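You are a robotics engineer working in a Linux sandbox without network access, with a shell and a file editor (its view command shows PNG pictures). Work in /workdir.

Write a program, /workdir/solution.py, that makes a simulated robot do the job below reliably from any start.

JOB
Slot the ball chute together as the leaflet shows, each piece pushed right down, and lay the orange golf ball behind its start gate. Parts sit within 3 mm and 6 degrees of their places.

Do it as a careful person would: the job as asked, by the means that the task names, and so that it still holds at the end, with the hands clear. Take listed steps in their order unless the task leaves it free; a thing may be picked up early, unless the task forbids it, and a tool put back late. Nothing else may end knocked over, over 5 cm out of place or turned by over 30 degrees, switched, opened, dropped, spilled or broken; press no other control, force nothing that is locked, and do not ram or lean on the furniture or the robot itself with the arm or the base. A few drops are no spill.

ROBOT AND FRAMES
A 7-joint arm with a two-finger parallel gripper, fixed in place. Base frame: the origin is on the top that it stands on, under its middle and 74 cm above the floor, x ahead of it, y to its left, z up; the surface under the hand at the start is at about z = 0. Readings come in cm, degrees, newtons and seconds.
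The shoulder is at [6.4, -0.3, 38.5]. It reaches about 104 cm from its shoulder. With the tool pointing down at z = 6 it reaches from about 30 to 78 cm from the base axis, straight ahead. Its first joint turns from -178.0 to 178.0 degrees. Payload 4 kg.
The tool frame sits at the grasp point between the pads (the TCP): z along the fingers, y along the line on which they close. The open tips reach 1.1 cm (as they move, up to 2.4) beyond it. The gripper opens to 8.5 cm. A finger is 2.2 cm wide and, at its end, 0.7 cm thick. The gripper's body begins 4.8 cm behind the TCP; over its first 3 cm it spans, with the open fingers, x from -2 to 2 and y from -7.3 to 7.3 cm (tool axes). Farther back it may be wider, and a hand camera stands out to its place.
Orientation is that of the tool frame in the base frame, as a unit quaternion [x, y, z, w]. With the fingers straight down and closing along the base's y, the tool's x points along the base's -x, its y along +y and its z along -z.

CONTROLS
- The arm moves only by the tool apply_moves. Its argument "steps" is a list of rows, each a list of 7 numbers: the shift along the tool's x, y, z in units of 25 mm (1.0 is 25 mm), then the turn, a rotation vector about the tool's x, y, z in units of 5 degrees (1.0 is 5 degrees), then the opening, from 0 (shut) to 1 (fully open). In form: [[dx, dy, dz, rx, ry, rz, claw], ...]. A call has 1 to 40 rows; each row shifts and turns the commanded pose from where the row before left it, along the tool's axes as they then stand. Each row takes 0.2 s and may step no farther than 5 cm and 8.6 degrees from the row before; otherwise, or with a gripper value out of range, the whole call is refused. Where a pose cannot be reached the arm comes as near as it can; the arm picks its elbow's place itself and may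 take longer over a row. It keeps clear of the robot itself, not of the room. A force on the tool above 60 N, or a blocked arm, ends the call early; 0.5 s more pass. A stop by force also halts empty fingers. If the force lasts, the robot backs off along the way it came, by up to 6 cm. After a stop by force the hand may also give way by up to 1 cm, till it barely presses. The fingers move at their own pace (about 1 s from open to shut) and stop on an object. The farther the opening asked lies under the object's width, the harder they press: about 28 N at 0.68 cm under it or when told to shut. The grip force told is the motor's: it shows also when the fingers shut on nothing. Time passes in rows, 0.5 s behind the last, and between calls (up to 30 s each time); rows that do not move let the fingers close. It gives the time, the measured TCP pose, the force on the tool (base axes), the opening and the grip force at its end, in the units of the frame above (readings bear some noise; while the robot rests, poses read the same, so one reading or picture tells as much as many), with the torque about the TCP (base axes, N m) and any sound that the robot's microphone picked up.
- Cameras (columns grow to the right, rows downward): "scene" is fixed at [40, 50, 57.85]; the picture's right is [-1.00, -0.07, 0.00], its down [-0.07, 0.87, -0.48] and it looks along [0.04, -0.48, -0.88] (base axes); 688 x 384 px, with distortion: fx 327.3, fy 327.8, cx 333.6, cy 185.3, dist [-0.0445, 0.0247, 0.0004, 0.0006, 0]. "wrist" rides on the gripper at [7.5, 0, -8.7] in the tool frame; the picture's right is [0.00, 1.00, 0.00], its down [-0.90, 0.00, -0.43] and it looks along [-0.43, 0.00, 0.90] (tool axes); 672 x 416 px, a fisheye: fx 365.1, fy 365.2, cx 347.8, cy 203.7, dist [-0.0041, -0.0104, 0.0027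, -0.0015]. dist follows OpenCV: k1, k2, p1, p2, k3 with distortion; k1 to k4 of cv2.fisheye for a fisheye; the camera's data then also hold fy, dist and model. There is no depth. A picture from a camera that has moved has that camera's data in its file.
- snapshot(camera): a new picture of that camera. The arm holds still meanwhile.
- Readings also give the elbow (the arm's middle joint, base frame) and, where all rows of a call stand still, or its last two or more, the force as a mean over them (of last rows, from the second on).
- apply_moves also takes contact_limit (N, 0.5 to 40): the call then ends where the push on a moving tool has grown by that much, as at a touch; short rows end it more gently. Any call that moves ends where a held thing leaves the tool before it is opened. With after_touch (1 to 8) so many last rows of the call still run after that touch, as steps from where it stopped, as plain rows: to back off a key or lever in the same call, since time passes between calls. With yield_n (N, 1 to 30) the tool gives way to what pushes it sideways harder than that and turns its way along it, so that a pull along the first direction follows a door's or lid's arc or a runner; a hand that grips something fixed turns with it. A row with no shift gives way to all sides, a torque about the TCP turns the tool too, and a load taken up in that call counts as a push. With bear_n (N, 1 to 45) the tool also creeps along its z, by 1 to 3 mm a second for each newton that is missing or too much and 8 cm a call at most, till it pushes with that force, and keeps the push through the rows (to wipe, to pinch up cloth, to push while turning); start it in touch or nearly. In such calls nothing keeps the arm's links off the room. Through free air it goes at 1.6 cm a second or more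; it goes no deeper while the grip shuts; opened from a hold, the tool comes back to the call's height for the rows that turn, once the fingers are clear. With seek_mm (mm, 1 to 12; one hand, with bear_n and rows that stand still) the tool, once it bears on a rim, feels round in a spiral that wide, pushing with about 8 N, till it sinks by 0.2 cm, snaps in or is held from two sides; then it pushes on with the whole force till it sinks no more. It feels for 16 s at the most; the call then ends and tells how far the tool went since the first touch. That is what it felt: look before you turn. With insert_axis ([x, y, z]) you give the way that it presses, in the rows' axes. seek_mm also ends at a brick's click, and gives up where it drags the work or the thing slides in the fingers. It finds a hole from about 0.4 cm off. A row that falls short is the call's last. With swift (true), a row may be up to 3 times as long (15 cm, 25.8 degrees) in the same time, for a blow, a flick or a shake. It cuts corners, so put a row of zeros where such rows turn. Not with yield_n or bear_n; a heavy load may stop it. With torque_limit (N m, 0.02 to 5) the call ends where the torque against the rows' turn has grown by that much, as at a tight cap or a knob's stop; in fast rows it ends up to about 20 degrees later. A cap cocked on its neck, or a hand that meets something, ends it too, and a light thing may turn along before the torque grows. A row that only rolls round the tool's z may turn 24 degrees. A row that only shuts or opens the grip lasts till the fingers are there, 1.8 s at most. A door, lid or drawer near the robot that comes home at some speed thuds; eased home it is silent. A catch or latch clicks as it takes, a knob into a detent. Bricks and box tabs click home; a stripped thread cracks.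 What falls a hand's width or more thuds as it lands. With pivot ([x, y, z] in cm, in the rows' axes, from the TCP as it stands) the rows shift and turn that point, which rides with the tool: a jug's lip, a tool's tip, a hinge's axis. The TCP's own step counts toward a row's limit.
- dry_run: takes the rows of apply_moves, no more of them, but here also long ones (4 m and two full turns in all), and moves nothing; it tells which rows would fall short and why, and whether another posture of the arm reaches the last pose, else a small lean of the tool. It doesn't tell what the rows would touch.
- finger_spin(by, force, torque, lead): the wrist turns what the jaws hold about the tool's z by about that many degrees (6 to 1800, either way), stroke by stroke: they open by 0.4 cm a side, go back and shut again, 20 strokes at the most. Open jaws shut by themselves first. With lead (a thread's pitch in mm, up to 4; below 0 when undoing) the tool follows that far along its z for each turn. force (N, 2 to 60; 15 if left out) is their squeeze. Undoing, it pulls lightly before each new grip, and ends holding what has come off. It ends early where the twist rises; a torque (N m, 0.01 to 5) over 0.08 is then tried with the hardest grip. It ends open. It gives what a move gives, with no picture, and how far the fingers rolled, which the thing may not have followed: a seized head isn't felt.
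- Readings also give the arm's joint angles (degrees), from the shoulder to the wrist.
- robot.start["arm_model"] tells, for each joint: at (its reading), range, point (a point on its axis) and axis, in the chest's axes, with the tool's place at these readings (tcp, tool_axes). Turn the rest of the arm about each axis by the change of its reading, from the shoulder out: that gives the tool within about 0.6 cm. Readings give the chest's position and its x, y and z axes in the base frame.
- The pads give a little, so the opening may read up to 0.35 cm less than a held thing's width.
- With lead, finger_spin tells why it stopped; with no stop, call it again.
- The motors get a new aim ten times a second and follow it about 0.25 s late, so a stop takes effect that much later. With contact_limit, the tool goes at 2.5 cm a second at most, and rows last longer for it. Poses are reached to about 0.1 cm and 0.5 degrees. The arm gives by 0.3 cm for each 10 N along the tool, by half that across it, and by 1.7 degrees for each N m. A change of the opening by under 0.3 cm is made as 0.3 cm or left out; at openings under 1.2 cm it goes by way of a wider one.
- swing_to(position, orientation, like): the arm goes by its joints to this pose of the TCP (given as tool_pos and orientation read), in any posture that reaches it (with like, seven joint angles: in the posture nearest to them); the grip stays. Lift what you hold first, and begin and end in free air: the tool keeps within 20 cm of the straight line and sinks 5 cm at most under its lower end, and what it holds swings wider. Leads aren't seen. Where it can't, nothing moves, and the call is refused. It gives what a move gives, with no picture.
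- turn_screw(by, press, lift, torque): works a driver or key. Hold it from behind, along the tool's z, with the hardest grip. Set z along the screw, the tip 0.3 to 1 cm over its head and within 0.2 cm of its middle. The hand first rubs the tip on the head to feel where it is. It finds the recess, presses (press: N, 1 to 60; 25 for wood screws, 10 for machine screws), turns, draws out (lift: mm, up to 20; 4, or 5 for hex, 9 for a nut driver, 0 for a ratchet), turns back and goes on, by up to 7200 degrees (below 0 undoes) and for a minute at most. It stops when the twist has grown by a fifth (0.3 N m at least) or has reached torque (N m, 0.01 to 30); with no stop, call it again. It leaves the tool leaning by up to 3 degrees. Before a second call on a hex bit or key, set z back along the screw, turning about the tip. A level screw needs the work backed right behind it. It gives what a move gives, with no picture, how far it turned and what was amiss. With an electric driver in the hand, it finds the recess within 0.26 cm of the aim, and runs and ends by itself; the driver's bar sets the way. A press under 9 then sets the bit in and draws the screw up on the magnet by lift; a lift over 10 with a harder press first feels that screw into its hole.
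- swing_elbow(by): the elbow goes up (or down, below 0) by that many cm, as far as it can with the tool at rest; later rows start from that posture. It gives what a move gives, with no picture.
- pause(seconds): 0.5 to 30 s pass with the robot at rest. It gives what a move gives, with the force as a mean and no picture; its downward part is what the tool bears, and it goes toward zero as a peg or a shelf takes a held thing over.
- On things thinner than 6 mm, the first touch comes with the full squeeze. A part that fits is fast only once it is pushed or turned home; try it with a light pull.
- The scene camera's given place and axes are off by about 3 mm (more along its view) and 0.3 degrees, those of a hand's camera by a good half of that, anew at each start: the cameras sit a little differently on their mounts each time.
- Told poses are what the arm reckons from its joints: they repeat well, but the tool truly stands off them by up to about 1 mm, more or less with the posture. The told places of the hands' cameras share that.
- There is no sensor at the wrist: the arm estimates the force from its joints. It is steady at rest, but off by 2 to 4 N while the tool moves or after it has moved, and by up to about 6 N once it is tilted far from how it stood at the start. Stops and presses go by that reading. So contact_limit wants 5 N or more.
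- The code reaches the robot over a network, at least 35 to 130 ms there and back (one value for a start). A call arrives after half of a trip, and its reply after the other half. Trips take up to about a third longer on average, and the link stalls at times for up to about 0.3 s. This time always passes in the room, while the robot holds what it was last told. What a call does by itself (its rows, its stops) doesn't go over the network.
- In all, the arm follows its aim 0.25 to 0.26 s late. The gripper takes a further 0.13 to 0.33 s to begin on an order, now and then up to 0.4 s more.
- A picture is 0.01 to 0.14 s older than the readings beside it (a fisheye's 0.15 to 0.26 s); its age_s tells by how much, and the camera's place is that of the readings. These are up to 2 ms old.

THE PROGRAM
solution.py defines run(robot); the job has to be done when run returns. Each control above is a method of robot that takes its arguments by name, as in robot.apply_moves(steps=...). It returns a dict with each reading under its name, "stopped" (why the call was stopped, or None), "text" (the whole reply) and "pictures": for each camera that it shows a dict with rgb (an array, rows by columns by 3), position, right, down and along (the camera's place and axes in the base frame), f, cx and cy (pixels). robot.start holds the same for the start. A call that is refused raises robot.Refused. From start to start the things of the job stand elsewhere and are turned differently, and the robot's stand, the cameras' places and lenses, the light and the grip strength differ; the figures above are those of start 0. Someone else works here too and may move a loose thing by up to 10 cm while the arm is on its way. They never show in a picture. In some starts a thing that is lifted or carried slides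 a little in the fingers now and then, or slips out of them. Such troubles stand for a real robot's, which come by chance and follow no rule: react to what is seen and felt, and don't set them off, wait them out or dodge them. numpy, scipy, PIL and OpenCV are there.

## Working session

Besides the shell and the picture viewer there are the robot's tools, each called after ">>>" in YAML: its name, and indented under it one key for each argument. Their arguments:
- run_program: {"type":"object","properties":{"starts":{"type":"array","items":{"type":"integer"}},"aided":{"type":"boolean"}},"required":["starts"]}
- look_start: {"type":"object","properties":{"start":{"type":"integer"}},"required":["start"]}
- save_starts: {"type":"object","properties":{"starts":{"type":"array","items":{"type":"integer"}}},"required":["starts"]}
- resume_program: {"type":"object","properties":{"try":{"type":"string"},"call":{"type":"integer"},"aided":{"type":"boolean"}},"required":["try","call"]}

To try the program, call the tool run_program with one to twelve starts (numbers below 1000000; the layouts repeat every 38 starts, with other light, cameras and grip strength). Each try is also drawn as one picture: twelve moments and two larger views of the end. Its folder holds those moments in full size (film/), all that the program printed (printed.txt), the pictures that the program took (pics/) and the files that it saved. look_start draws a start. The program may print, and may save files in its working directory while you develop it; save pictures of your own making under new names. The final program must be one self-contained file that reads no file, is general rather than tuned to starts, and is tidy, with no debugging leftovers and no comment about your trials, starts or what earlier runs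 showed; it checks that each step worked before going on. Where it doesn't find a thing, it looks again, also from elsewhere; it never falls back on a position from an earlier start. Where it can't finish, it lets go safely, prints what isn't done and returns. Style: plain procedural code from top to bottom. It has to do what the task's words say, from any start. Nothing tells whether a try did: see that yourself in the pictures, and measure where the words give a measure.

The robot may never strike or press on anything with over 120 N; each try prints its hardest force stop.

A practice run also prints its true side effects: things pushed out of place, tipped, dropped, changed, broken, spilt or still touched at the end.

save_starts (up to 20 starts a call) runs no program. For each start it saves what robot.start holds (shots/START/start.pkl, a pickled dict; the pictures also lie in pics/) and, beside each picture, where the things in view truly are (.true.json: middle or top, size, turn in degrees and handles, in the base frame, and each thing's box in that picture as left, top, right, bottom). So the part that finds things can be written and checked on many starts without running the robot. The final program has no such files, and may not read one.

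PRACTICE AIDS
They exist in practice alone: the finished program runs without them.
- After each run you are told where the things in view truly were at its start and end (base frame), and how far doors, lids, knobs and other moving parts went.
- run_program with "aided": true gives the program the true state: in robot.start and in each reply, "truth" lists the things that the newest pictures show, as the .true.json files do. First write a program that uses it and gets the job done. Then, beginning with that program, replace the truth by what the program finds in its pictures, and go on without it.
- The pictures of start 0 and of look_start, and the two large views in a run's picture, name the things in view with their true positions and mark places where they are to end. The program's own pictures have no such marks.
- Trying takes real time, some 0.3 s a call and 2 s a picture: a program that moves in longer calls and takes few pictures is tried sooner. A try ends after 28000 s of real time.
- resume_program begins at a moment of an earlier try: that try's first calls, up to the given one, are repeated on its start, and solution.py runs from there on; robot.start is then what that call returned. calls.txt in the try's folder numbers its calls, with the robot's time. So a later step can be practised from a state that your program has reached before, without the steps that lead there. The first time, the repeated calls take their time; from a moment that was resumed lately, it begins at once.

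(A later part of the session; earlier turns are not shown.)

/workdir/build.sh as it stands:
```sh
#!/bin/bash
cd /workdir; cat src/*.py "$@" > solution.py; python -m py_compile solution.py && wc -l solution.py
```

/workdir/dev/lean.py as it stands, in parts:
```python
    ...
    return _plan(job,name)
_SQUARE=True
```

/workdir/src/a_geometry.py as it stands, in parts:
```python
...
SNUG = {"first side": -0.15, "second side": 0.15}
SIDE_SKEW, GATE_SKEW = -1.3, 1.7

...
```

>>> run_program:
  starts: [135,136,137,138]
  aided: true

```text
start 135: the program ran to its end; ended at 544 s after 475 calls; force stops 0; side effects: none; picture: runs/032_start135/film.png
truly, at the start (base frame, cm): tall brace middle [35.0, 47.0, 6.8], turned -180.0 degrees; short brace middle [35.0, 53.0, 3.2], turned -180.0 degrees; chute bed middle [26.0, 77.5, 2.3], turned 0.0 degrees; chute side middle [26.0, 32.5, 6.3], turned 0.0 degrees; chute side middle [26.0, 37.5, 6.3], turned 0.0 degrees; start gate middle [35.0, 59.0, 3.9], turned -180.0 degrees; orange golf ball middle [35.0, 65.0, 4.0], turned 90.0 degrees; ball chute leaflet middle [-4.6, 58.6, 13.3], turned 84.0 degrees; chute base middle [20.5, 56.0, 1.5], turned 90.0 degrees
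truly, at the end (base frame, cm): tall brace middle [20.5, 47.5, 7.0], turned -179.0 degrees; short brace middle [20.5, 59.1, 3.3], turned -179.0 degrees; chute bed middle [20.5, 56.5, 6.8], turned 90.0 degrees; chute side middle [23.3, 56.4, 7.7], turned 90.0 degrees; chute side middle [17.7, 56.3, 7.7], turned 90.0 degrees; start gate middle [20.4, 55.4, 9.5], turned -179.0 degrees; orange golf ball middle [20.4, 53.0, 10.6], turned 142.0 degrees; chute base middle [20.5, 56.0, 1.5], turned 90.0 degrees; chute work board middle [26.0, 56.0, 1.3], turned 90.0 degrees; ball chute leaflet middle [-4.6, 58.6, 13.3], turned 84.0 degrees; green long-sleeved shirt middle [26.9, 14.9, 2.6], its own corners (two of the hem, then the upper outer ends) [[31.5, 15.5, 0.3], [32.0, 11.1, 0.1], [24.4, 8.8, 1.6], [19.0, 18.5, 0.4]], the middle of its top edge [23.6, 5.1, 0.2], 17% lying open
Stopped: min() iterable argument is empty.
The chute is slotted together and the ball lies behind its gate.

start 136: the program ran to its end; ended at 628 s after 518 calls; force stops 0; side effects: none; picture: runs/032_start136/film.png
truly, at the start (base frame, cm): tall brace middle [40.0, 37.0, 6.8], turned -180.0 degrees; short brace middle [40.0, 43.0, 3.2], turned 180.0 degrees; chute bed middle [31.0, 67.5, 2.3], turned 0.0 degrees; chute side middle [31.0, 22.5, 6.3], turned 0.0 degrees; chute side middle [31.0, 27.5, 6.3], turned 0.0 degrees; start gate middle [40.0, 49.0, 3.9], turned 180.0 degrees; orange golf ball middle [40.0, 55.0, 4.0], turned 90.0 degrees; chute work board middle [31.0, 46.0, 1.3], turned 90.0 degrees; chute base middle [25.5, 46.0, 1.5], turned 90.0 degrees; green long-sleeved shirt middle [31.9, 4.9, 2.6], its own corners (two of the hem, then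 the upper outer ends) [[36.5, 5.5, 0.3], [37.0, 1.1, 0.1], [29.4, -1.2, 1.6], [24.0, 8.5, 0.4]], the middle of its top edge [28.6, -4.9, 0.2], 17% lying open
truly, at the end (base frame, cm): tall brace middle [25.5, 37.3, 7.0], turned 180.0 degrees; short brace middle [25.6, 48.8, 3.4], turned -180.0 degrees; chute bed middle [25.5, 46.3, 6.8], turned 90.0 degrees; chute side middle [28.4, 46.1, 7.7], turned 90.0 degrees; chute side middle [22.7, 46.1, 7.7], turned 90.0 degrees; start gate middle [25.5, 45.1, 9.5], turned 180.0 degrees; orange golf ball middle [25.5, 42.8, 10.7], turned 142.0 degrees; chute base middle [25.5, 45.9, 1.5], turned 90.0 degrees; chute work board middle [31.0, 46.0, 1.3], turned 90.0 degrees; ball chute leaflet middle [4.2, 50.4, 13.3], turned 91.0 degrees; green long-sleeved shirt middle [31.9, 4.9, 2.6], its own corners (two of the hem, then the upper outer ends) [[36.5, 5.5, 0.3], [37.0, 1.1, 0.1], [29.4, -1.2, 1.6], [24.0, 8.5, 0.4]], the middle of its top edge [28.6, -4.9, 0.2], 17% lying open
The chute is slotted together and the ball lies behind its gate.

start 137: the program ran to its end; ended at 550 s after 454 calls; force stops 0; side effects: none; picture: runs/032_start137/film.png
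truly, at the start (base frame, cm): tall brace middle [35.0, 42.0, 6.8], turned -180.0 degrees; short brace middle [35.0, 48.0, 3.2], turned 180.0 degrees; chute bed middle [26.0, 72.5, 2.3], turned 0.0 degrees; chute side middle [26.0, 27.5, 6.3], turned 0.0 degrees; chute side middle [26.0, 32.5, 6.3], turned 0.0 degrees; start gate middle [35.0, 54.0, 3.9], turned 180.0 degrees; orange golf ball middle [35.0, 60.0, 4.0], turned 90.0 degrees; ball chute leaflet middle [-3.4, 50.5, 13.3], turned 90.0 degrees; chute base middle [20.5, 51.0, 1.5], turned 90.0 degrees; chute work board middle [26.0, 51.0, 1.3], turned 90.0 degrees
truly, at the end (base frame, cm): tall brace middle [20.5, 42.3, 7.0], turned -179.0 degrees; short brace middle [20.5, 53.9, 3.3], turned -179.0 degrees; chute bed middle [20.6, 51.3, 6.8], turned 90.0 degrees; chute side middle [23.3, 51.2, 7.7], turned 90.0 degrees; chute side middle [17.7, 51.1, 7.7], turned 90.0 degrees; start gate middle [20.4, 50.2, 9.5], turned -179.0 degrees; orange golf ball middle [20.6, 47.8, 10.6], turned 140.0 degrees; chute base middle [20.5, 50.9, 1.5], turned 90.0 degrees; chute work board middle [26.0, 51.0, 1.3], turned 90.0 degrees; ball chute leaflet middle [-3.4, 50.5, 13.3], turned 90.0 degrees; green long-sleeved shirt middle [26.9, 9.9, 2.6], its own corners (two of the hem, then the upper outer ends) [[31.5, 10.5, 0.3], [32.0, 6.1, 0.1], [24.4, 3.8, 1.6], [19.0, 13.5, 0.4]], the middle of its top edge [23.6, 0.1, 0.2], 17% lying open
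Stopped: min() iterable argument is empty.
The chute is slotted together and the ball lies behind its gate.

start 138: the program ran to its end; ended at 524 s after 477 calls; force stops 0; side effects: none; picture: runs/032_start138/film.png
truly, at the start (base frame, cm): tall brace middle [54.4, 12.0, 6.8], turned 135.0 degrees; short brace middle [58.7, 16.3, 3.2], turned 135.0 degrees; chute bed middle [69.7, 39.9, 2.3], turned -45.0 degrees; chute side middle [37.8, 8.1, 6.3], turned -45.0 degrees; chute side middle [41.4, 11.7, 6.3], turned -45.0 degrees; start gate middle [62.9, 20.5, 3.9], turned 135.0 degrees; orange golf ball middle [67.2, 24.7, 4.0], turned 45.0 degrees; ball chute leaflet middle [32.1, 43.0, 13.3], turned 52.0 degrees; chute base middle [50.6, 28.6, 1.5], turned 45.0 degrees; chute work board middle [54.5, 24.7, 1.3], turned 45.0 degrees
truly, at the end (base frame, cm): tall brace middle [44.5, 22.6, 7.0], turned 136.0 degrees; short brace middle [52.7, 30.7, 3.4], turned 136.0 degrees; chute bed middle [50.9, 28.9, 6.8], turned 45.0 degrees; chute side middle [52.8, 26.8, 7.7], turned 45.0 degrees; chute side middle [48.7, 30.8, 7.7], turned 45.0 degrees; start gate middle [50.1, 28.2, 9.5], turned 136.0 degrees; orange golf ball middle [48.5, 26.4, 10.6], turned 96.0 degrees; chute base middle [50.6, 28.6, 1.5], turned 45.0 degrees; chute work board middle [54.5, 24.7, 1.3], turned 45.0 degrees; ball chute leaflet middle [32.1, 43.0, 13.3], turned 52.0 degrees; green long-sleeved shirt middle [26.0, -5.0, 2.6], its own corners (two of the hem, then the upper outer ends) [[29.7, -7.8, 0.3], [26.9, -11.3, 0.1], [19.9, -7.5, 1.6], [23.0, 3.2, 0.4]], the middle of its top edge [16.7, -9.5, 0.2], 17% lying open
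Stopped: min() iterable argument is empty.
The chute is slotted together and the ball lies behind its gate.
```

```bash
cd /workdir && for d in runs/032_*; do echo $d; grep -hE "LEAN|SLID|BLOCK|STOP|FORCE|HEARD" $d/trace.txt | cut -c1-200; done; tail -8 runs/032_start136/trace.txt | cut -c1-220
```

```text
runs/032_start135
412   474  LEAN before [ 0.22 -0.33  1.40] true 0 [ 0.13  0.06 -0.84] [-0.07  0.01  2.04] [-0.01 -0.04  0.05] [0.06 0.01 0.01]
474   543  LEAN laid [0.55 4.80 0.69] true 5 [ 0.04  0.03 -0.67] [0.01 0.00 0.57] [-0.01 -0.01 -0.09] [ 0.03  0.04 -0.04]
runs/032_start136
166   201   SLID bed 0.93 [ 0.01  0.03 -0.05 -2.01  0.35  0.11] 4.49 ERR [ 0.05 -0.06  0.03] true tilt 1 yaw 90.0
169   208   SLID bed 1.0 [-0.01 -0.03  0.05  2.44 -0.32 -0.11] 4.49 ERR [ 0.10 -0.13 -0.09] true tilt 20 yaw 90.0
396   465  LEAN before [-0.18 -0.39  1.71] true 0 [ 0.05  0.10 -0.65] [-0.02  0.03  1.50] [-0.09  0.00 -0.07] [ 0.06  0.05 -0.48]
459   536  LEAN laid [0.13 4.01 0.37] true 5 [-0.05  0.08  0.79] [-0.03  0.02  1.24] [-0.05 -0.02  0.07] [ 0.00  0.06 -0.42]
492   572  LEAN squared [-0.09  4.41 -0.36] true 5 [-0.09  0.07  0.23] [-0.07  0.02  0.31] [-0.05 -0.01  0.20] [-0.11  0.08 -0.30]
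517   626  LEAN later [ 0.10  4.25 -0.36] true 5 [-0.09  0.09  0.25] [-0.07  0.02  0.32] [-0.05 -0.00  0.24] [-0.11  0.10 -0.33]
runs/032_start137
389   474  LEAN before [ 0.06 -0.27  1.80] true 0 [ 0.04  0.08 -0.83] [-0.06  0.08  1.61] [-0.08  0.05  0.04] [0.02 0.09 0.12]
453   548  LEAN laid [0.21 5.68 0.74] true 6 [-0.06  0.04  0.42] [-0.04  0.05  0.92] [-0.06  0.04  0.01] [-0.03  0.08  0.21]
runs/032_start138
408   452  LEAN before [ 0.39 -0.15  1.68] true 0 [ 0.06  0.05 -0.76] [ 0.01 -0.01  1.13] [-0.08 -0.01 -0.36] [ 0.03  0.02 -0.22]
476   523  LEAN laid [0.66 4.20 0.31] true 5 [ 0.00  0.04 -0.73] [-0.04 -0.02  0.92] [-0.04 -0.00 -0.15] [-0.01  0.03 -0.16]
419   496  lower ball [-0.00  0.00  0.00] miss [ 0.01  0.03 -0.11] [-0.3, 1.8, -1.1]
435   513  inspect ball True 0.97 moved [  0.71   0.08  -0.69   0.04 -19.83  -0.31] SEAT [ 0.08  0.07 -0.15] [-0.00 -0.00  0.03] ERR [ 0.01 -0.06 -0.09] true tilt 34 yaw 140.0
459   536  LEAN laid [0.13 4.01 0.37] true 5 [-0.05  0.08  0.79] [-0.03  0.02  1.24] [-0.05 -0.02  0.07] [ 0.00  0.06 -0.42]
464   544  settle 2 -3,-3,-6 -2,0,-5 -2,1,-5 rot [0.12 0.11 0.03]
465   546  fingers 0.3 0.65 19.1 [-0.1, 0.4, -0.5] [46.3, 61.0, -5.9, 70.1, -17.7, 70.8, -39.2]
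492   572  LEAN squared [-0.09  4.41 -0.36] true 5 [-0.09  0.07  0.23] [-0.07  0.02  0.31] [-0.05 -0.01  0.20] [-0.11  0.08 -0.30]
517   626  LEAN later [ 0.10  4.25 -0.36] true 5 [-0.09  0.09  0.25] [-0.07  0.02  0.32] [-0.05 -0.00  0.24] [-0.11  0.10 -0.33]
518   628  real time 447 [-29 -64   8 -83] [ 40  15 102  85]
```

```bash
cd /workdir && sed -i 's/SIDE_SKEW, GATE_SKEW = -1.3, 1.7/SIDE_SKEW, GATE_SKEW = -2.2, 1.5/' src/a_geometry.py && sed -i 's/_SQUARE=True/_SQUARE=False/' dev/lean.py && ./build.sh dev/trace.py dev/lean.py
```

```text
1539 solution.py
```

>>> run_program:
  starts: [137,142,144,146,147,149]
  aided: true

```text
start 137: the program ran to its end; ended at 573 s after 474 calls; force stops 0; side effects: none; picture: runs/033_start137/film.png
truly, at the start (base frame, cm): tall brace middle [35.0, 42.0, 6.8], turned -180.0 degrees; short brace middle [35.0, 48.0, 3.2], turned 180.0 degrees; chute bed middle [26.0, 72.5, 2.3], turned 0.0 degrees; chute side middle [26.0, 27.5, 6.3], turned 0.0 degrees; chute side middle [26.0, 32.5, 6.3], turned 0.0 degrees; start gate middle [35.0, 54.0, 3.9], turned 180.0 degrees; orange golf ball middle [35.0, 60.0, 4.0], turned 90.0 degrees; ball chute leaflet middle [-3.4, 50.5, 13.3], turned 90.0 degrees; chute base middle [20.5, 51.0, 1.5], turned 90.0 degrees; chute work board middle [26.0, 51.0, 1.3], turned 90.0 degrees
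truly, at the end (base frame, cm): tall brace middle [20.6, 42.4, 7.0], turned -179.0 degrees; short brace middle [20.7, 53.9, 3.4], turned -179.0 degrees; chute bed middle [20.8, 51.3, 6.8], turned 89.0 degrees; chute side middle [23.5, 51.2, 7.7], turned 90.0 degrees; chute side middle [17.8, 51.1, 7.7], turned 90.0 degrees; start gate middle [20.6, 50.2, 9.6], turned -179.0 degrees; orange golf ball middle [20.7, 47.9, 10.6], turned 141.0 degrees; chute base middle [20.6, 50.9, 1.5], turned 90.0 degrees; chute work board middle [26.0, 51.0, 1.3], turned 90.0 degrees; ball chute leaflet middle [-3.4, 50.5, 13.3], turned 90.0 degrees; green long-sleeved shirt middle [26.9, 9.9, 2.6], its own corners (two of the hem, then the upper outer ends) [[31.5, 10.5, 0.3], [32.0, 6.1, 0.1], [24.4, 3.8, 1.6], [19.0, 13.5, 0.4]], the middle of its top edge [23.6, 0.1, 0.2], 17% lying open
The chute is slotted together and the ball lies behind its gate.

start 142: the program ran to its end; ended at 559 s after 461 calls; force stops 0; side effects: none; picture: runs/033_start142/film.png
truly, at the start (base frame, cm): tall brace middle [54.4, 12.0, 6.8], turned 135.0 degrees; short brace middle [58.7, 16.3, 3.2], turned 135.0 degrees; chute bed middle [69.7, 39.9, 2.3], turned -45.0 degrees; chute side middle [37.8, 8.1, 6.3], turned -45.0 degrees; chute side middle [41.4, 11.7, 6.3], turned -45.0 degrees; start gate middle [62.9, 20.5, 3.9], turned 135.0 degrees; orange golf ball middle [67.2, 24.7, 4.0], turned 45.0 degrees; chute base middle [50.6, 28.6, 1.5], turned 45.0 degrees; ball chute leaflet middle [32.4, 42.9, 13.3], turned 49.0 degrees; chute work board middle [54.5, 24.7, 1.3], turned 45.0 degrees; green long-sleeved shirt middle [26.0, -5.0, 2.6], its own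 corners (two of the hem, then the upper outer ends) [[29.7, -7.8, 0.3], [26.9, -11.3, 0.1], [19.9, -7.5, 1.6], [23.0, 3.2, 0.4]], the middle of its top edge [16.7, -9.5, 0.2], 17% lying open
truly, at the end (base frame, cm): tall brace middle [44.5, 22.5, 7.0], turned 135.0 degrees; short brace middle [52.6, 30.7, 3.4], turned 136.0 degrees; chute bed middle [50.9, 28.8, 6.8], turned 45.0 degrees; chute side middle [52.7, 26.8, 7.7], turned 45.0 degrees; chute side middle [48.6, 30.8, 7.7], turned 45.0 degrees; start gate middle [50.0, 28.1, 9.6], turned 135.0 degrees; orange golf ball middle [48.4, 26.3, 10.6], turned 98.0 degrees; chute base middle [50.5, 28.5, 1.5], turned 45.0 degrees; chute work board middle [54.4, 24.7, 1.3], turned 45.0 degrees; ball chute leaflet middle [32.4, 42.9, 13.3], turned 49.0 degrees; green long-sleeved shirt middle [26.0, -5.0, 2.6], its own corners (two of the hem, then the upper outer ends) [[29.7, -7.8, 0.3], [26.9, -11.3, 0.1], [19.9, -7.5, 1.6], [23.0, 3.2, 0.4]], the middle of its top edge [16.7, -9.5, 0.2], 17% lying open
The chute is slotted together and the ball lies behind its gate.

start 144: the program ran to its end; ended at 524 s after 456 calls; force stops 0; side effects: none; picture: runs/033_start144/film.png
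truly, at the start (base frame, cm): tall brace middle [54.4, 4.9, 6.8], turned 135.0 degrees; short brace middle [58.7, 9.2, 3.2], turned 135.0 degrees; chute bed middle [69.7, 32.9, 2.3], turned -45.0 degrees; chute side middle [37.8, 1.1, 6.3], turned -45.0 degrees; chute side middle [41.4, 4.6, 6.3], turned -45.0 degrees; start gate middle [62.9, 13.4, 3.9], turned 135.0 degrees; orange golf ball middle [67.2, 17.7, 4.0], turned 45.0 degrees; chute work board middle [54.5, 17.7, 1.3], turned 45.0 degrees; green long-sleeved shirt middle [26.0, -12.0, 2.6], its own corners (two of the hem, then the upper outer ends) [[29.7, -14.9, 0.3], [26.9, -18.3, 0.1], [19.9, -14.6, 1.6], [23.0, -3.9, 0.4]], the middle of its top edge [16.7, -16.6, 0.2], 17% lying open
truly, at the end (base frame, cm): tall brace middle [44.5, 15.5, 7.0], turned 136.0 degrees; short brace middle [52.7, 23.6, 3.3], turned 136.0 degrees; chute bed middle [50.9, 21.7, 6.8], turned 44.0 degrees; chute side middle [52.8, 19.7, 7.7], turned 44.0 degrees; chute side middle [48.7, 23.7, 7.7], turned 44.0 degrees; start gate middle [50.1, 21.0, 9.6], turned 135.0 degrees; orange golf ball middle [48.4, 19.4, 10.6], turned 96.0 degrees; chute base middle [50.5, 21.5, 1.5], turned 45.0 degrees; chute work board middle [54.4, 17.6, 1.3], turned 45.0 degrees; ball chute leaflet middle [34.0, 37.2, 13.3], turned 50.0 degrees; green long-sleeved shirt middle [26.0, -12.0, 2.6], its own corners (two of the hem, then the upper outer ends) [[29.7, -14.9, 0.3], [26.9, -18.3, 0.1], [19.9, -14.6, 1.6], [23.0, -3.9, 0.4]], the middle of its top edge [16.7, -16.6, 0.2], 17% lying open
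The chute is slotted together and the ball lies behind its gate.

start 146: the program ran to its end; ended at 558 s after 465 calls; force stops 0; side effects: none; picture: runs/033_start146/film.png
truly, at the start (base frame, cm): tall brace middle [40.0, 42.0, 6.8], turned -180.0 degrees; short brace middle [40.0, 48.0, 3.2], turned -180.0 degrees; chute bed middle [31.0, 72.5, 2.3], turned 0.0 degrees; chute side middle [31.0, 27.5, 6.3], turned 0.0 degrees; chute side middle [31.0, 32.5, 6.3], turned 0.0 degrees; start gate middle [40.0, 54.0, 3.9], turned -180.0 degrees; orange golf ball middle [40.0, 60.0, 4.0], turned 90.0 degrees; ball chute leaflet middle [0.2, 51.6, 13.3], turned 86.0 degrees; chute base middle [25.5, 51.0, 1.5], turned 90.0 degrees; chute work board middle [31.0, 51.0, 1.3], turned 90.0 degrees; green long-sleeved shirt middle [31.9, 9.9, 2.6], its own corners (two of the hem, then the upper outer ends) [[36.5, 10.5, 0.3], [37.0, 6.1, 0.1], [29.4, 3.8, 1.6], [24.0, 13.5, 0.4]], the middle of its top edge [28.6, 0.1, 0.2], 17% lying open
truly, at the end (base frame, cm): tall brace middle [25.5, 42.5, 7.0], turned -179.0 degrees; short brace middle [25.5, 54.0, 3.3], turned -179.0 degrees; chute bed middle [25.5, 51.5, 6.8], turned 90.0 degrees; chute side middle [28.3, 51.3, 7.7], turned 90.0 degrees; chute side middle [22.7, 51.2, 7.7], turned 90.0 degrees; start gate middle [25.5, 50.3, 9.5], turned -179.0 degrees; orange golf ball middle [25.5, 48.0, 10.6], turned 140.0 degrees; chute base middle [25.5, 51.0, 1.5], turned 90.0 degrees; chute work board middle [31.0, 51.0, 1.3], turned 90.0 degrees; ball chute leaflet middle [0.2, 51.6, 13.3], turned 86.0 degrees; green long-sleeved shirt middle [31.9, 9.9, 2.6], its own corners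 (two of the hem, then the upper outer ends) [[36.5, 10.5, 0.3], [37.0, 6.1, 0.1], [29.4, 3.8, 1.6], [24.0, 13.5, 0.4]], the middle of its top edge [28.6, 0.1, 0.2], 17% lying open
The chute is slotted together and the ball lies behind its gate.

start 147: the program ran to its end; ended at 548 s after 450 calls; force stops 0; side effects: none; picture: runs/033_start147/film.png
truly, at the start (base frame, cm): tall brace middle [35.0, 37.0, 6.8], turned -180.0 degrees; short brace middle [35.0, 43.0, 3.2], turned -180.0 degrees; chute bed middle [26.0, 67.5, 2.3], turned 0.0 degrees; chute side middle [26.0, 22.5, 6.3], turned 0.0 degrees; chute side middle [26.0, 27.5, 6.3], turned 0.0 degrees; start gate middle [35.0, 49.0, 3.9], turned -180.0 degrees; orange golf ball middle [35.0, 55.0, 4.0], turned 90.0 degrees; ball chute leaflet middle [-4.2, 45.4, 13.3], turned 91.0 degrees; chute base middle [20.5, 46.0, 1.5], turned 90.0 degrees; chute work board middle [26.0, 46.0, 1.3], turned 90.0 degrees
truly, at the end (base frame, cm): tall brace middle [20.5, 37.5, 7.0], turned -179.0 degrees; short brace middle [20.6, 49.0, 3.4], turned -179.0 degrees; chute bed middle [20.6, 46.4, 6.8], turned 90.0 degrees; chute side middle [23.4, 46.3, 7.7], turned 90.0 degrees; chute side middle [17.7, 46.2, 7.7], turned 89.0 degrees; start gate middle [20.5, 45.3, 9.5], turned -179.0 degrees; orange golf ball middle [20.4, 43.0, 10.6], turned 140.0 degrees; chute base middle [20.5, 46.0, 1.5], turned 90.0 degrees; chute work board middle [26.0, 46.0, 1.3], turned 90.0 degrees; ball chute leaflet middle [-4.2, 45.4, 13.3], turned 91.0 degrees; green long-sleeved shirt middle [26.9, 4.9, 2.6], its own corners (two of the hem, then the upper outer ends) [[31.5, 5.5, 0.3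], [32.0, 1.1, 0.1], [24.4, -1.2, 1.6], [19.0, 8.5, 0.4]], the middle of its top edge [23.6, -4.9, 0.2], 17% lying open
The chute is slotted together and the ball lies behind its gate.

start 149: the program ran to its end; ended at 574 s after 468 calls; force stops 0; side effects: none; picture: runs/033_start149/film.png
truly, at the start (base frame, cm): tall brace middle [61.5, 12.0, 6.8], turned 135.0 degrees; short brace middle [65.8, 16.2, 3.2], turned 135.0 degrees; chute bed middle [76.7, 39.9, 2.3], turned -45.0 degrees; chute side middle [44.9, 8.1, 6.3], turned -45.0 degrees; chute side middle [48.4, 11.7, 6.3], turned -45.0 degrees; start gate middle [70.0, 20.5, 3.9], turned 135.0 degrees; orange golf ball middle [74.3, 24.7, 4.0], turned 45.0 degrees; chute work board middle [61.5, 24.7, 1.3], turned 45.0 degrees; chute base middle [57.6, 28.6, 1.5], turned 45.0 degrees; ball chute leaflet middle [44.6, 47.0, 13.3], turned 43.0 degrees; green long-sleeved shirt middle [33.1, -5.0, 2.6], its own corners (two of the hem, then the upper outer ends) [[36.8, -7.8, 0.3], [34.0, -11.3, 0.1], [27.0, -7.5, 1.6], [30.1, 3.2, 0.4]], the middle of its top edge [23.8, -9.5, 0.2], 17% lying open
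truly, at the end (base frame, cm): tall brace middle [51.6, 22.6, 7.0], turned 136.0 degrees; short brace middle [59.8, 30.7, 3.4], turned 136.0 degrees; chute bed middle [58.0, 28.9, 6.8], turned 44.0 degrees; chute side middle [59.9, 26.8, 7.7], turned 45.0 degrees; chute side middle [55.8, 30.8, 7.7], turned 45.0 degrees; start gate middle [57.2, 28.2, 9.6], turned 136.0 degrees; orange golf ball middle [55.5, 26.5, 10.6], turned 106.0 degrees; chute base middle [57.7, 28.6, 1.5], turned 45.0 degrees; chute work board middle [61.5, 24.7, 1.3], turned 45.0 degrees; ball chute leaflet middle [44.6, 47.0, 13.3], turned 43.0 degrees; green long-sleeved shirt middle [33.1, -5.0, 2.6], its own corners (two of the hem, then the upper outer ends) [[36.8, -7.8, 0.3], [34.0, -11.3, 0.1], [27.0, -7.5, 1.6], [30.1, 3.2, 0.4]], the middle of its top edge [23.8, -9.5, 0.2], 17% lying open
The chute is slotted together and the ball lies behind its gate.
```

```bash
cd /workdir && for d in runs/033_*; do echo $d; grep -hE "LEAN|SLID|BLOCK|STOP|FORCE|HEARD|side True.*SEAT" $d/trace.txt | sed 's/moved.*SEAT/SEAT/' | cut -c1-170; done
```

```text
runs/033_start137
250   313  inspect first side True 0.91 SEAT [-0.10 -0.12 -0.06] [ 0.38 -0.13 -0.53] ERR [-0.04  0.02 -0.16] true tilt 1 yaw 89.0
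312   391  inspect second side True 0.95 SEAT [ 0.03 -0.00 -0.03] [ 0.24 -0.02 -0.66] ERR [-0.02 -0.03 -0.12] true tilt 0 yaw 89.0
410   498  LEAN before [-0.08 -0.18  1.29] true 0 [ 0.04  0.05 -0.70] [-0.05 -0.00  1.61] [-0.09 -0.01 -0.30] [-0.01  0.01 -0.46]
473   571  LEAN laid [0.31 4.20 0.26] true 5 [-0.04  0.05  0.04] [ 0.02 -0.00  0.35] [-0.05  0.01 -0.24] [-0.01  0.04 -0.23]
runs/033_start142
252   315  inspect first side True 0.92 SEAT [-0.09 -0.07 -0.02] [-0.12 -0.05 -0.69] ERR [-0.19 -0.11 -0.10] true tilt 0 yaw 44.0
312   390  inspect second side True 0.99 SEAT [-0.11 -0.05 -0.04] [ 0.63 -0.05 -0.96] ERR [-0.11 -0.09 -0.11] true tilt 0 yaw 44.0
404   490  LEAN before [ 0.31 -0.14  1.63] true 0 [ 0.03 -0.00 -0.95] [-0.03  0.04  1.37] [-0.10  0.04  0.09] [0.01 0.03 0.18]
460   557  LEAN laid [-0.10  5.63  0.50] true 6 [-0.01  0.01 -1.31] [ 0.01  0.05 -0.14] [-0.04  0.05  0.20] [-0.02  0.03  0.15]
runs/033_start144
149   178  SLID bed 0.94 [-0.03  0.05  0.26  1.85 -5.14 -0.10] 4.48 ERR [-0.16  0.07 -0.02] true tilt 5 yaw -45.0
166   197   SLID bed 0.98 [-0.02 -0.00  0.08  0.06 -3.53 -0.05] 4.48 ERR [-0.12 -0.05 -0.06] true tilt 4 yaw 45.0
239   287  inspect first side True 0.92 SEAT [-0.08 -0.08 -0.02] [ 0.19 -0.09 -0.81] ERR [-0.08 -0.01 -0.10] true tilt 0 yaw 44.0
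298   358  inspect second side True 0.98 SEAT [ 0.03 -0.05 -0.02] [ 0.29 -0.02 -0.84] ERR [-0.09 -0.04 -0.10] true tilt 0 yaw 44.0
394   454  LEAN before [ 0.11 -0.15  1.34] true 0 [ 0.02  0.04 -0.63] [-0.08 -0.05  1.88] [-0.10 -0.03 -0.42] [ 0.02 -0.04 -0.66]
455   522  LEAN laid [0.09 4.81 0.19] true 6 [ 0.02  0.03 -0.93] [-0.01 -0.05  0.34] [-0.03 -0.03 -0.39] [ 0.01 -0.02 -0.40]
runs/033_start146
248   310  inspect first side True 0.86 SEAT [-0.11 -0.17 -0.01] [ 0.08 -0.01 -0.06] ERR [-0.05 -0.13 -0.09] true tilt 1 yaw 90.0
308   386  inspect second side True 0.98 SEAT [ 0.05 -0.05 -0.04] [ 0.24 -0.01 -0.78] ERR [ 0.00 -0.04 -0.11] true tilt 0 yaw 89.0
400   483  LEAN before [ 0.51 -0.29  1.57] true 0 [ 0.06  0.07 -0.88] [0.05 0.00 0.38] [-0.07  0.01 -0.25] [ 0.05  0.02 -0.32]
464   557  LEAN laid [0.62 3.81 0.46] true 5 [ 0.02  0.04 -0.89] [ 0.03 -0.00  0.21] [-0.05  0.00 -0.30] [ 0.02  0.02 -0.18]
runs/033_start147
213   268  SLID first side 0.94 [ 0.14  0.00  0.29  0.00 -2.10 -0.00] 0.64 ERR [ 0.10 -0.03 -0.02] true tilt 2 yaw 90.0
244   310  inspect first side True 0.9 SEAT [-0.09 -0.06 -0.03] [ 0.67 -0.10 -0.96] ERR [ 0.07 -0.10 -0.10] true tilt 1 yaw 89.0
269   343  SLID second side 0.96 [ 0.09 -0.00  0.21  0.00 -1.85 -0.00] 0.64 ERR [ 0.06 -0.10 -0.05] true tilt 2 yaw 90.0
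295   378  inspect second side True 0.96 SEAT [ 0.05 -0.03 -0.05] [ 0.13 -0.03 -0.79] ERR [ 0.10 -0.09 -0.12] true tilt 0 yaw 89.0
391   477  LEAN before [ 0.41 -0.36  1.55] true 0 [ 0.08  0.06 -1.28] [-0.04 -0.03  1.30] [-0.08 -0.01 -0.55] [ 0.03 -0.00 -0.27]
449   546  LEAN laid [0.18 5.20 1.02] true 5 [ 0.04  0.04 -1.37] [ 0.01 -0.04  0.28] [-0.05 -0.02 -0.42] [-0.01  0.02 -0.23]
runs/033_start149
252   320  inspect first side True 0.9 SEAT [-0.11 -0.12 -0.04] [ 0.11  0.02 -0.11] ERR [ 0.03 -0.07 -0.19] true tilt 1 yaw 45.0
315   400  inspect second side True 0.98 SEAT [ 0.04 -0.03 -0.03] [ 0.22  0.01 -0.74] ERR [ 0.03 -0.04 -0.19] true tilt 0 yaw 44.0
405   498  LEAN before [ 0.58 -0.32  1.69] true 0 [ 0.05  0.05 -0.43] [ 0.02 -0.04  0.67] [-0.09 -0.00 -0.52] [ 0.04 -0.02 -0.53]
467   572  LEAN laid [0.17 5.04 0.88] true 5 [ 0.02  0.04 -0.57] [ 0.00 -0.06  0.43] [-0.04 -0.02 -0.28] [ 0.03 -0.00 -0.43]
```

```bash
cd /workdir && ./build.sh && awk 'length>120' solution.py | wc -l; grep -n "truth\|pickle\|open(\|TODO\|debug\|trace\|_log" solution.py; grep -n "SKEW\|SNUG" solution.py; md5sum solution.py; cp solution.py solution_034_clean.py; cp -r src src_034
```

```text
1411 solution.py
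0
198:SNUG = {"first side": -0.15, "second side": 0.15}
199:SIDE_SKEW, GATE_SKEW = -2.2, 1.5
207:         "gate": shift(-0.78, 0, 4.2) @ turn(Z, GATE_SKEW) @ ACROSS}
1308:    if kind == "seat" and name in SNUG:
1309:        tools[-1] = nudged(tools[-1], np.append(SNUG[name] * goal[:3, 0], SIDE_SKEW * Z))
ef85a0783577072182a69d76b452200c  solution.py
```

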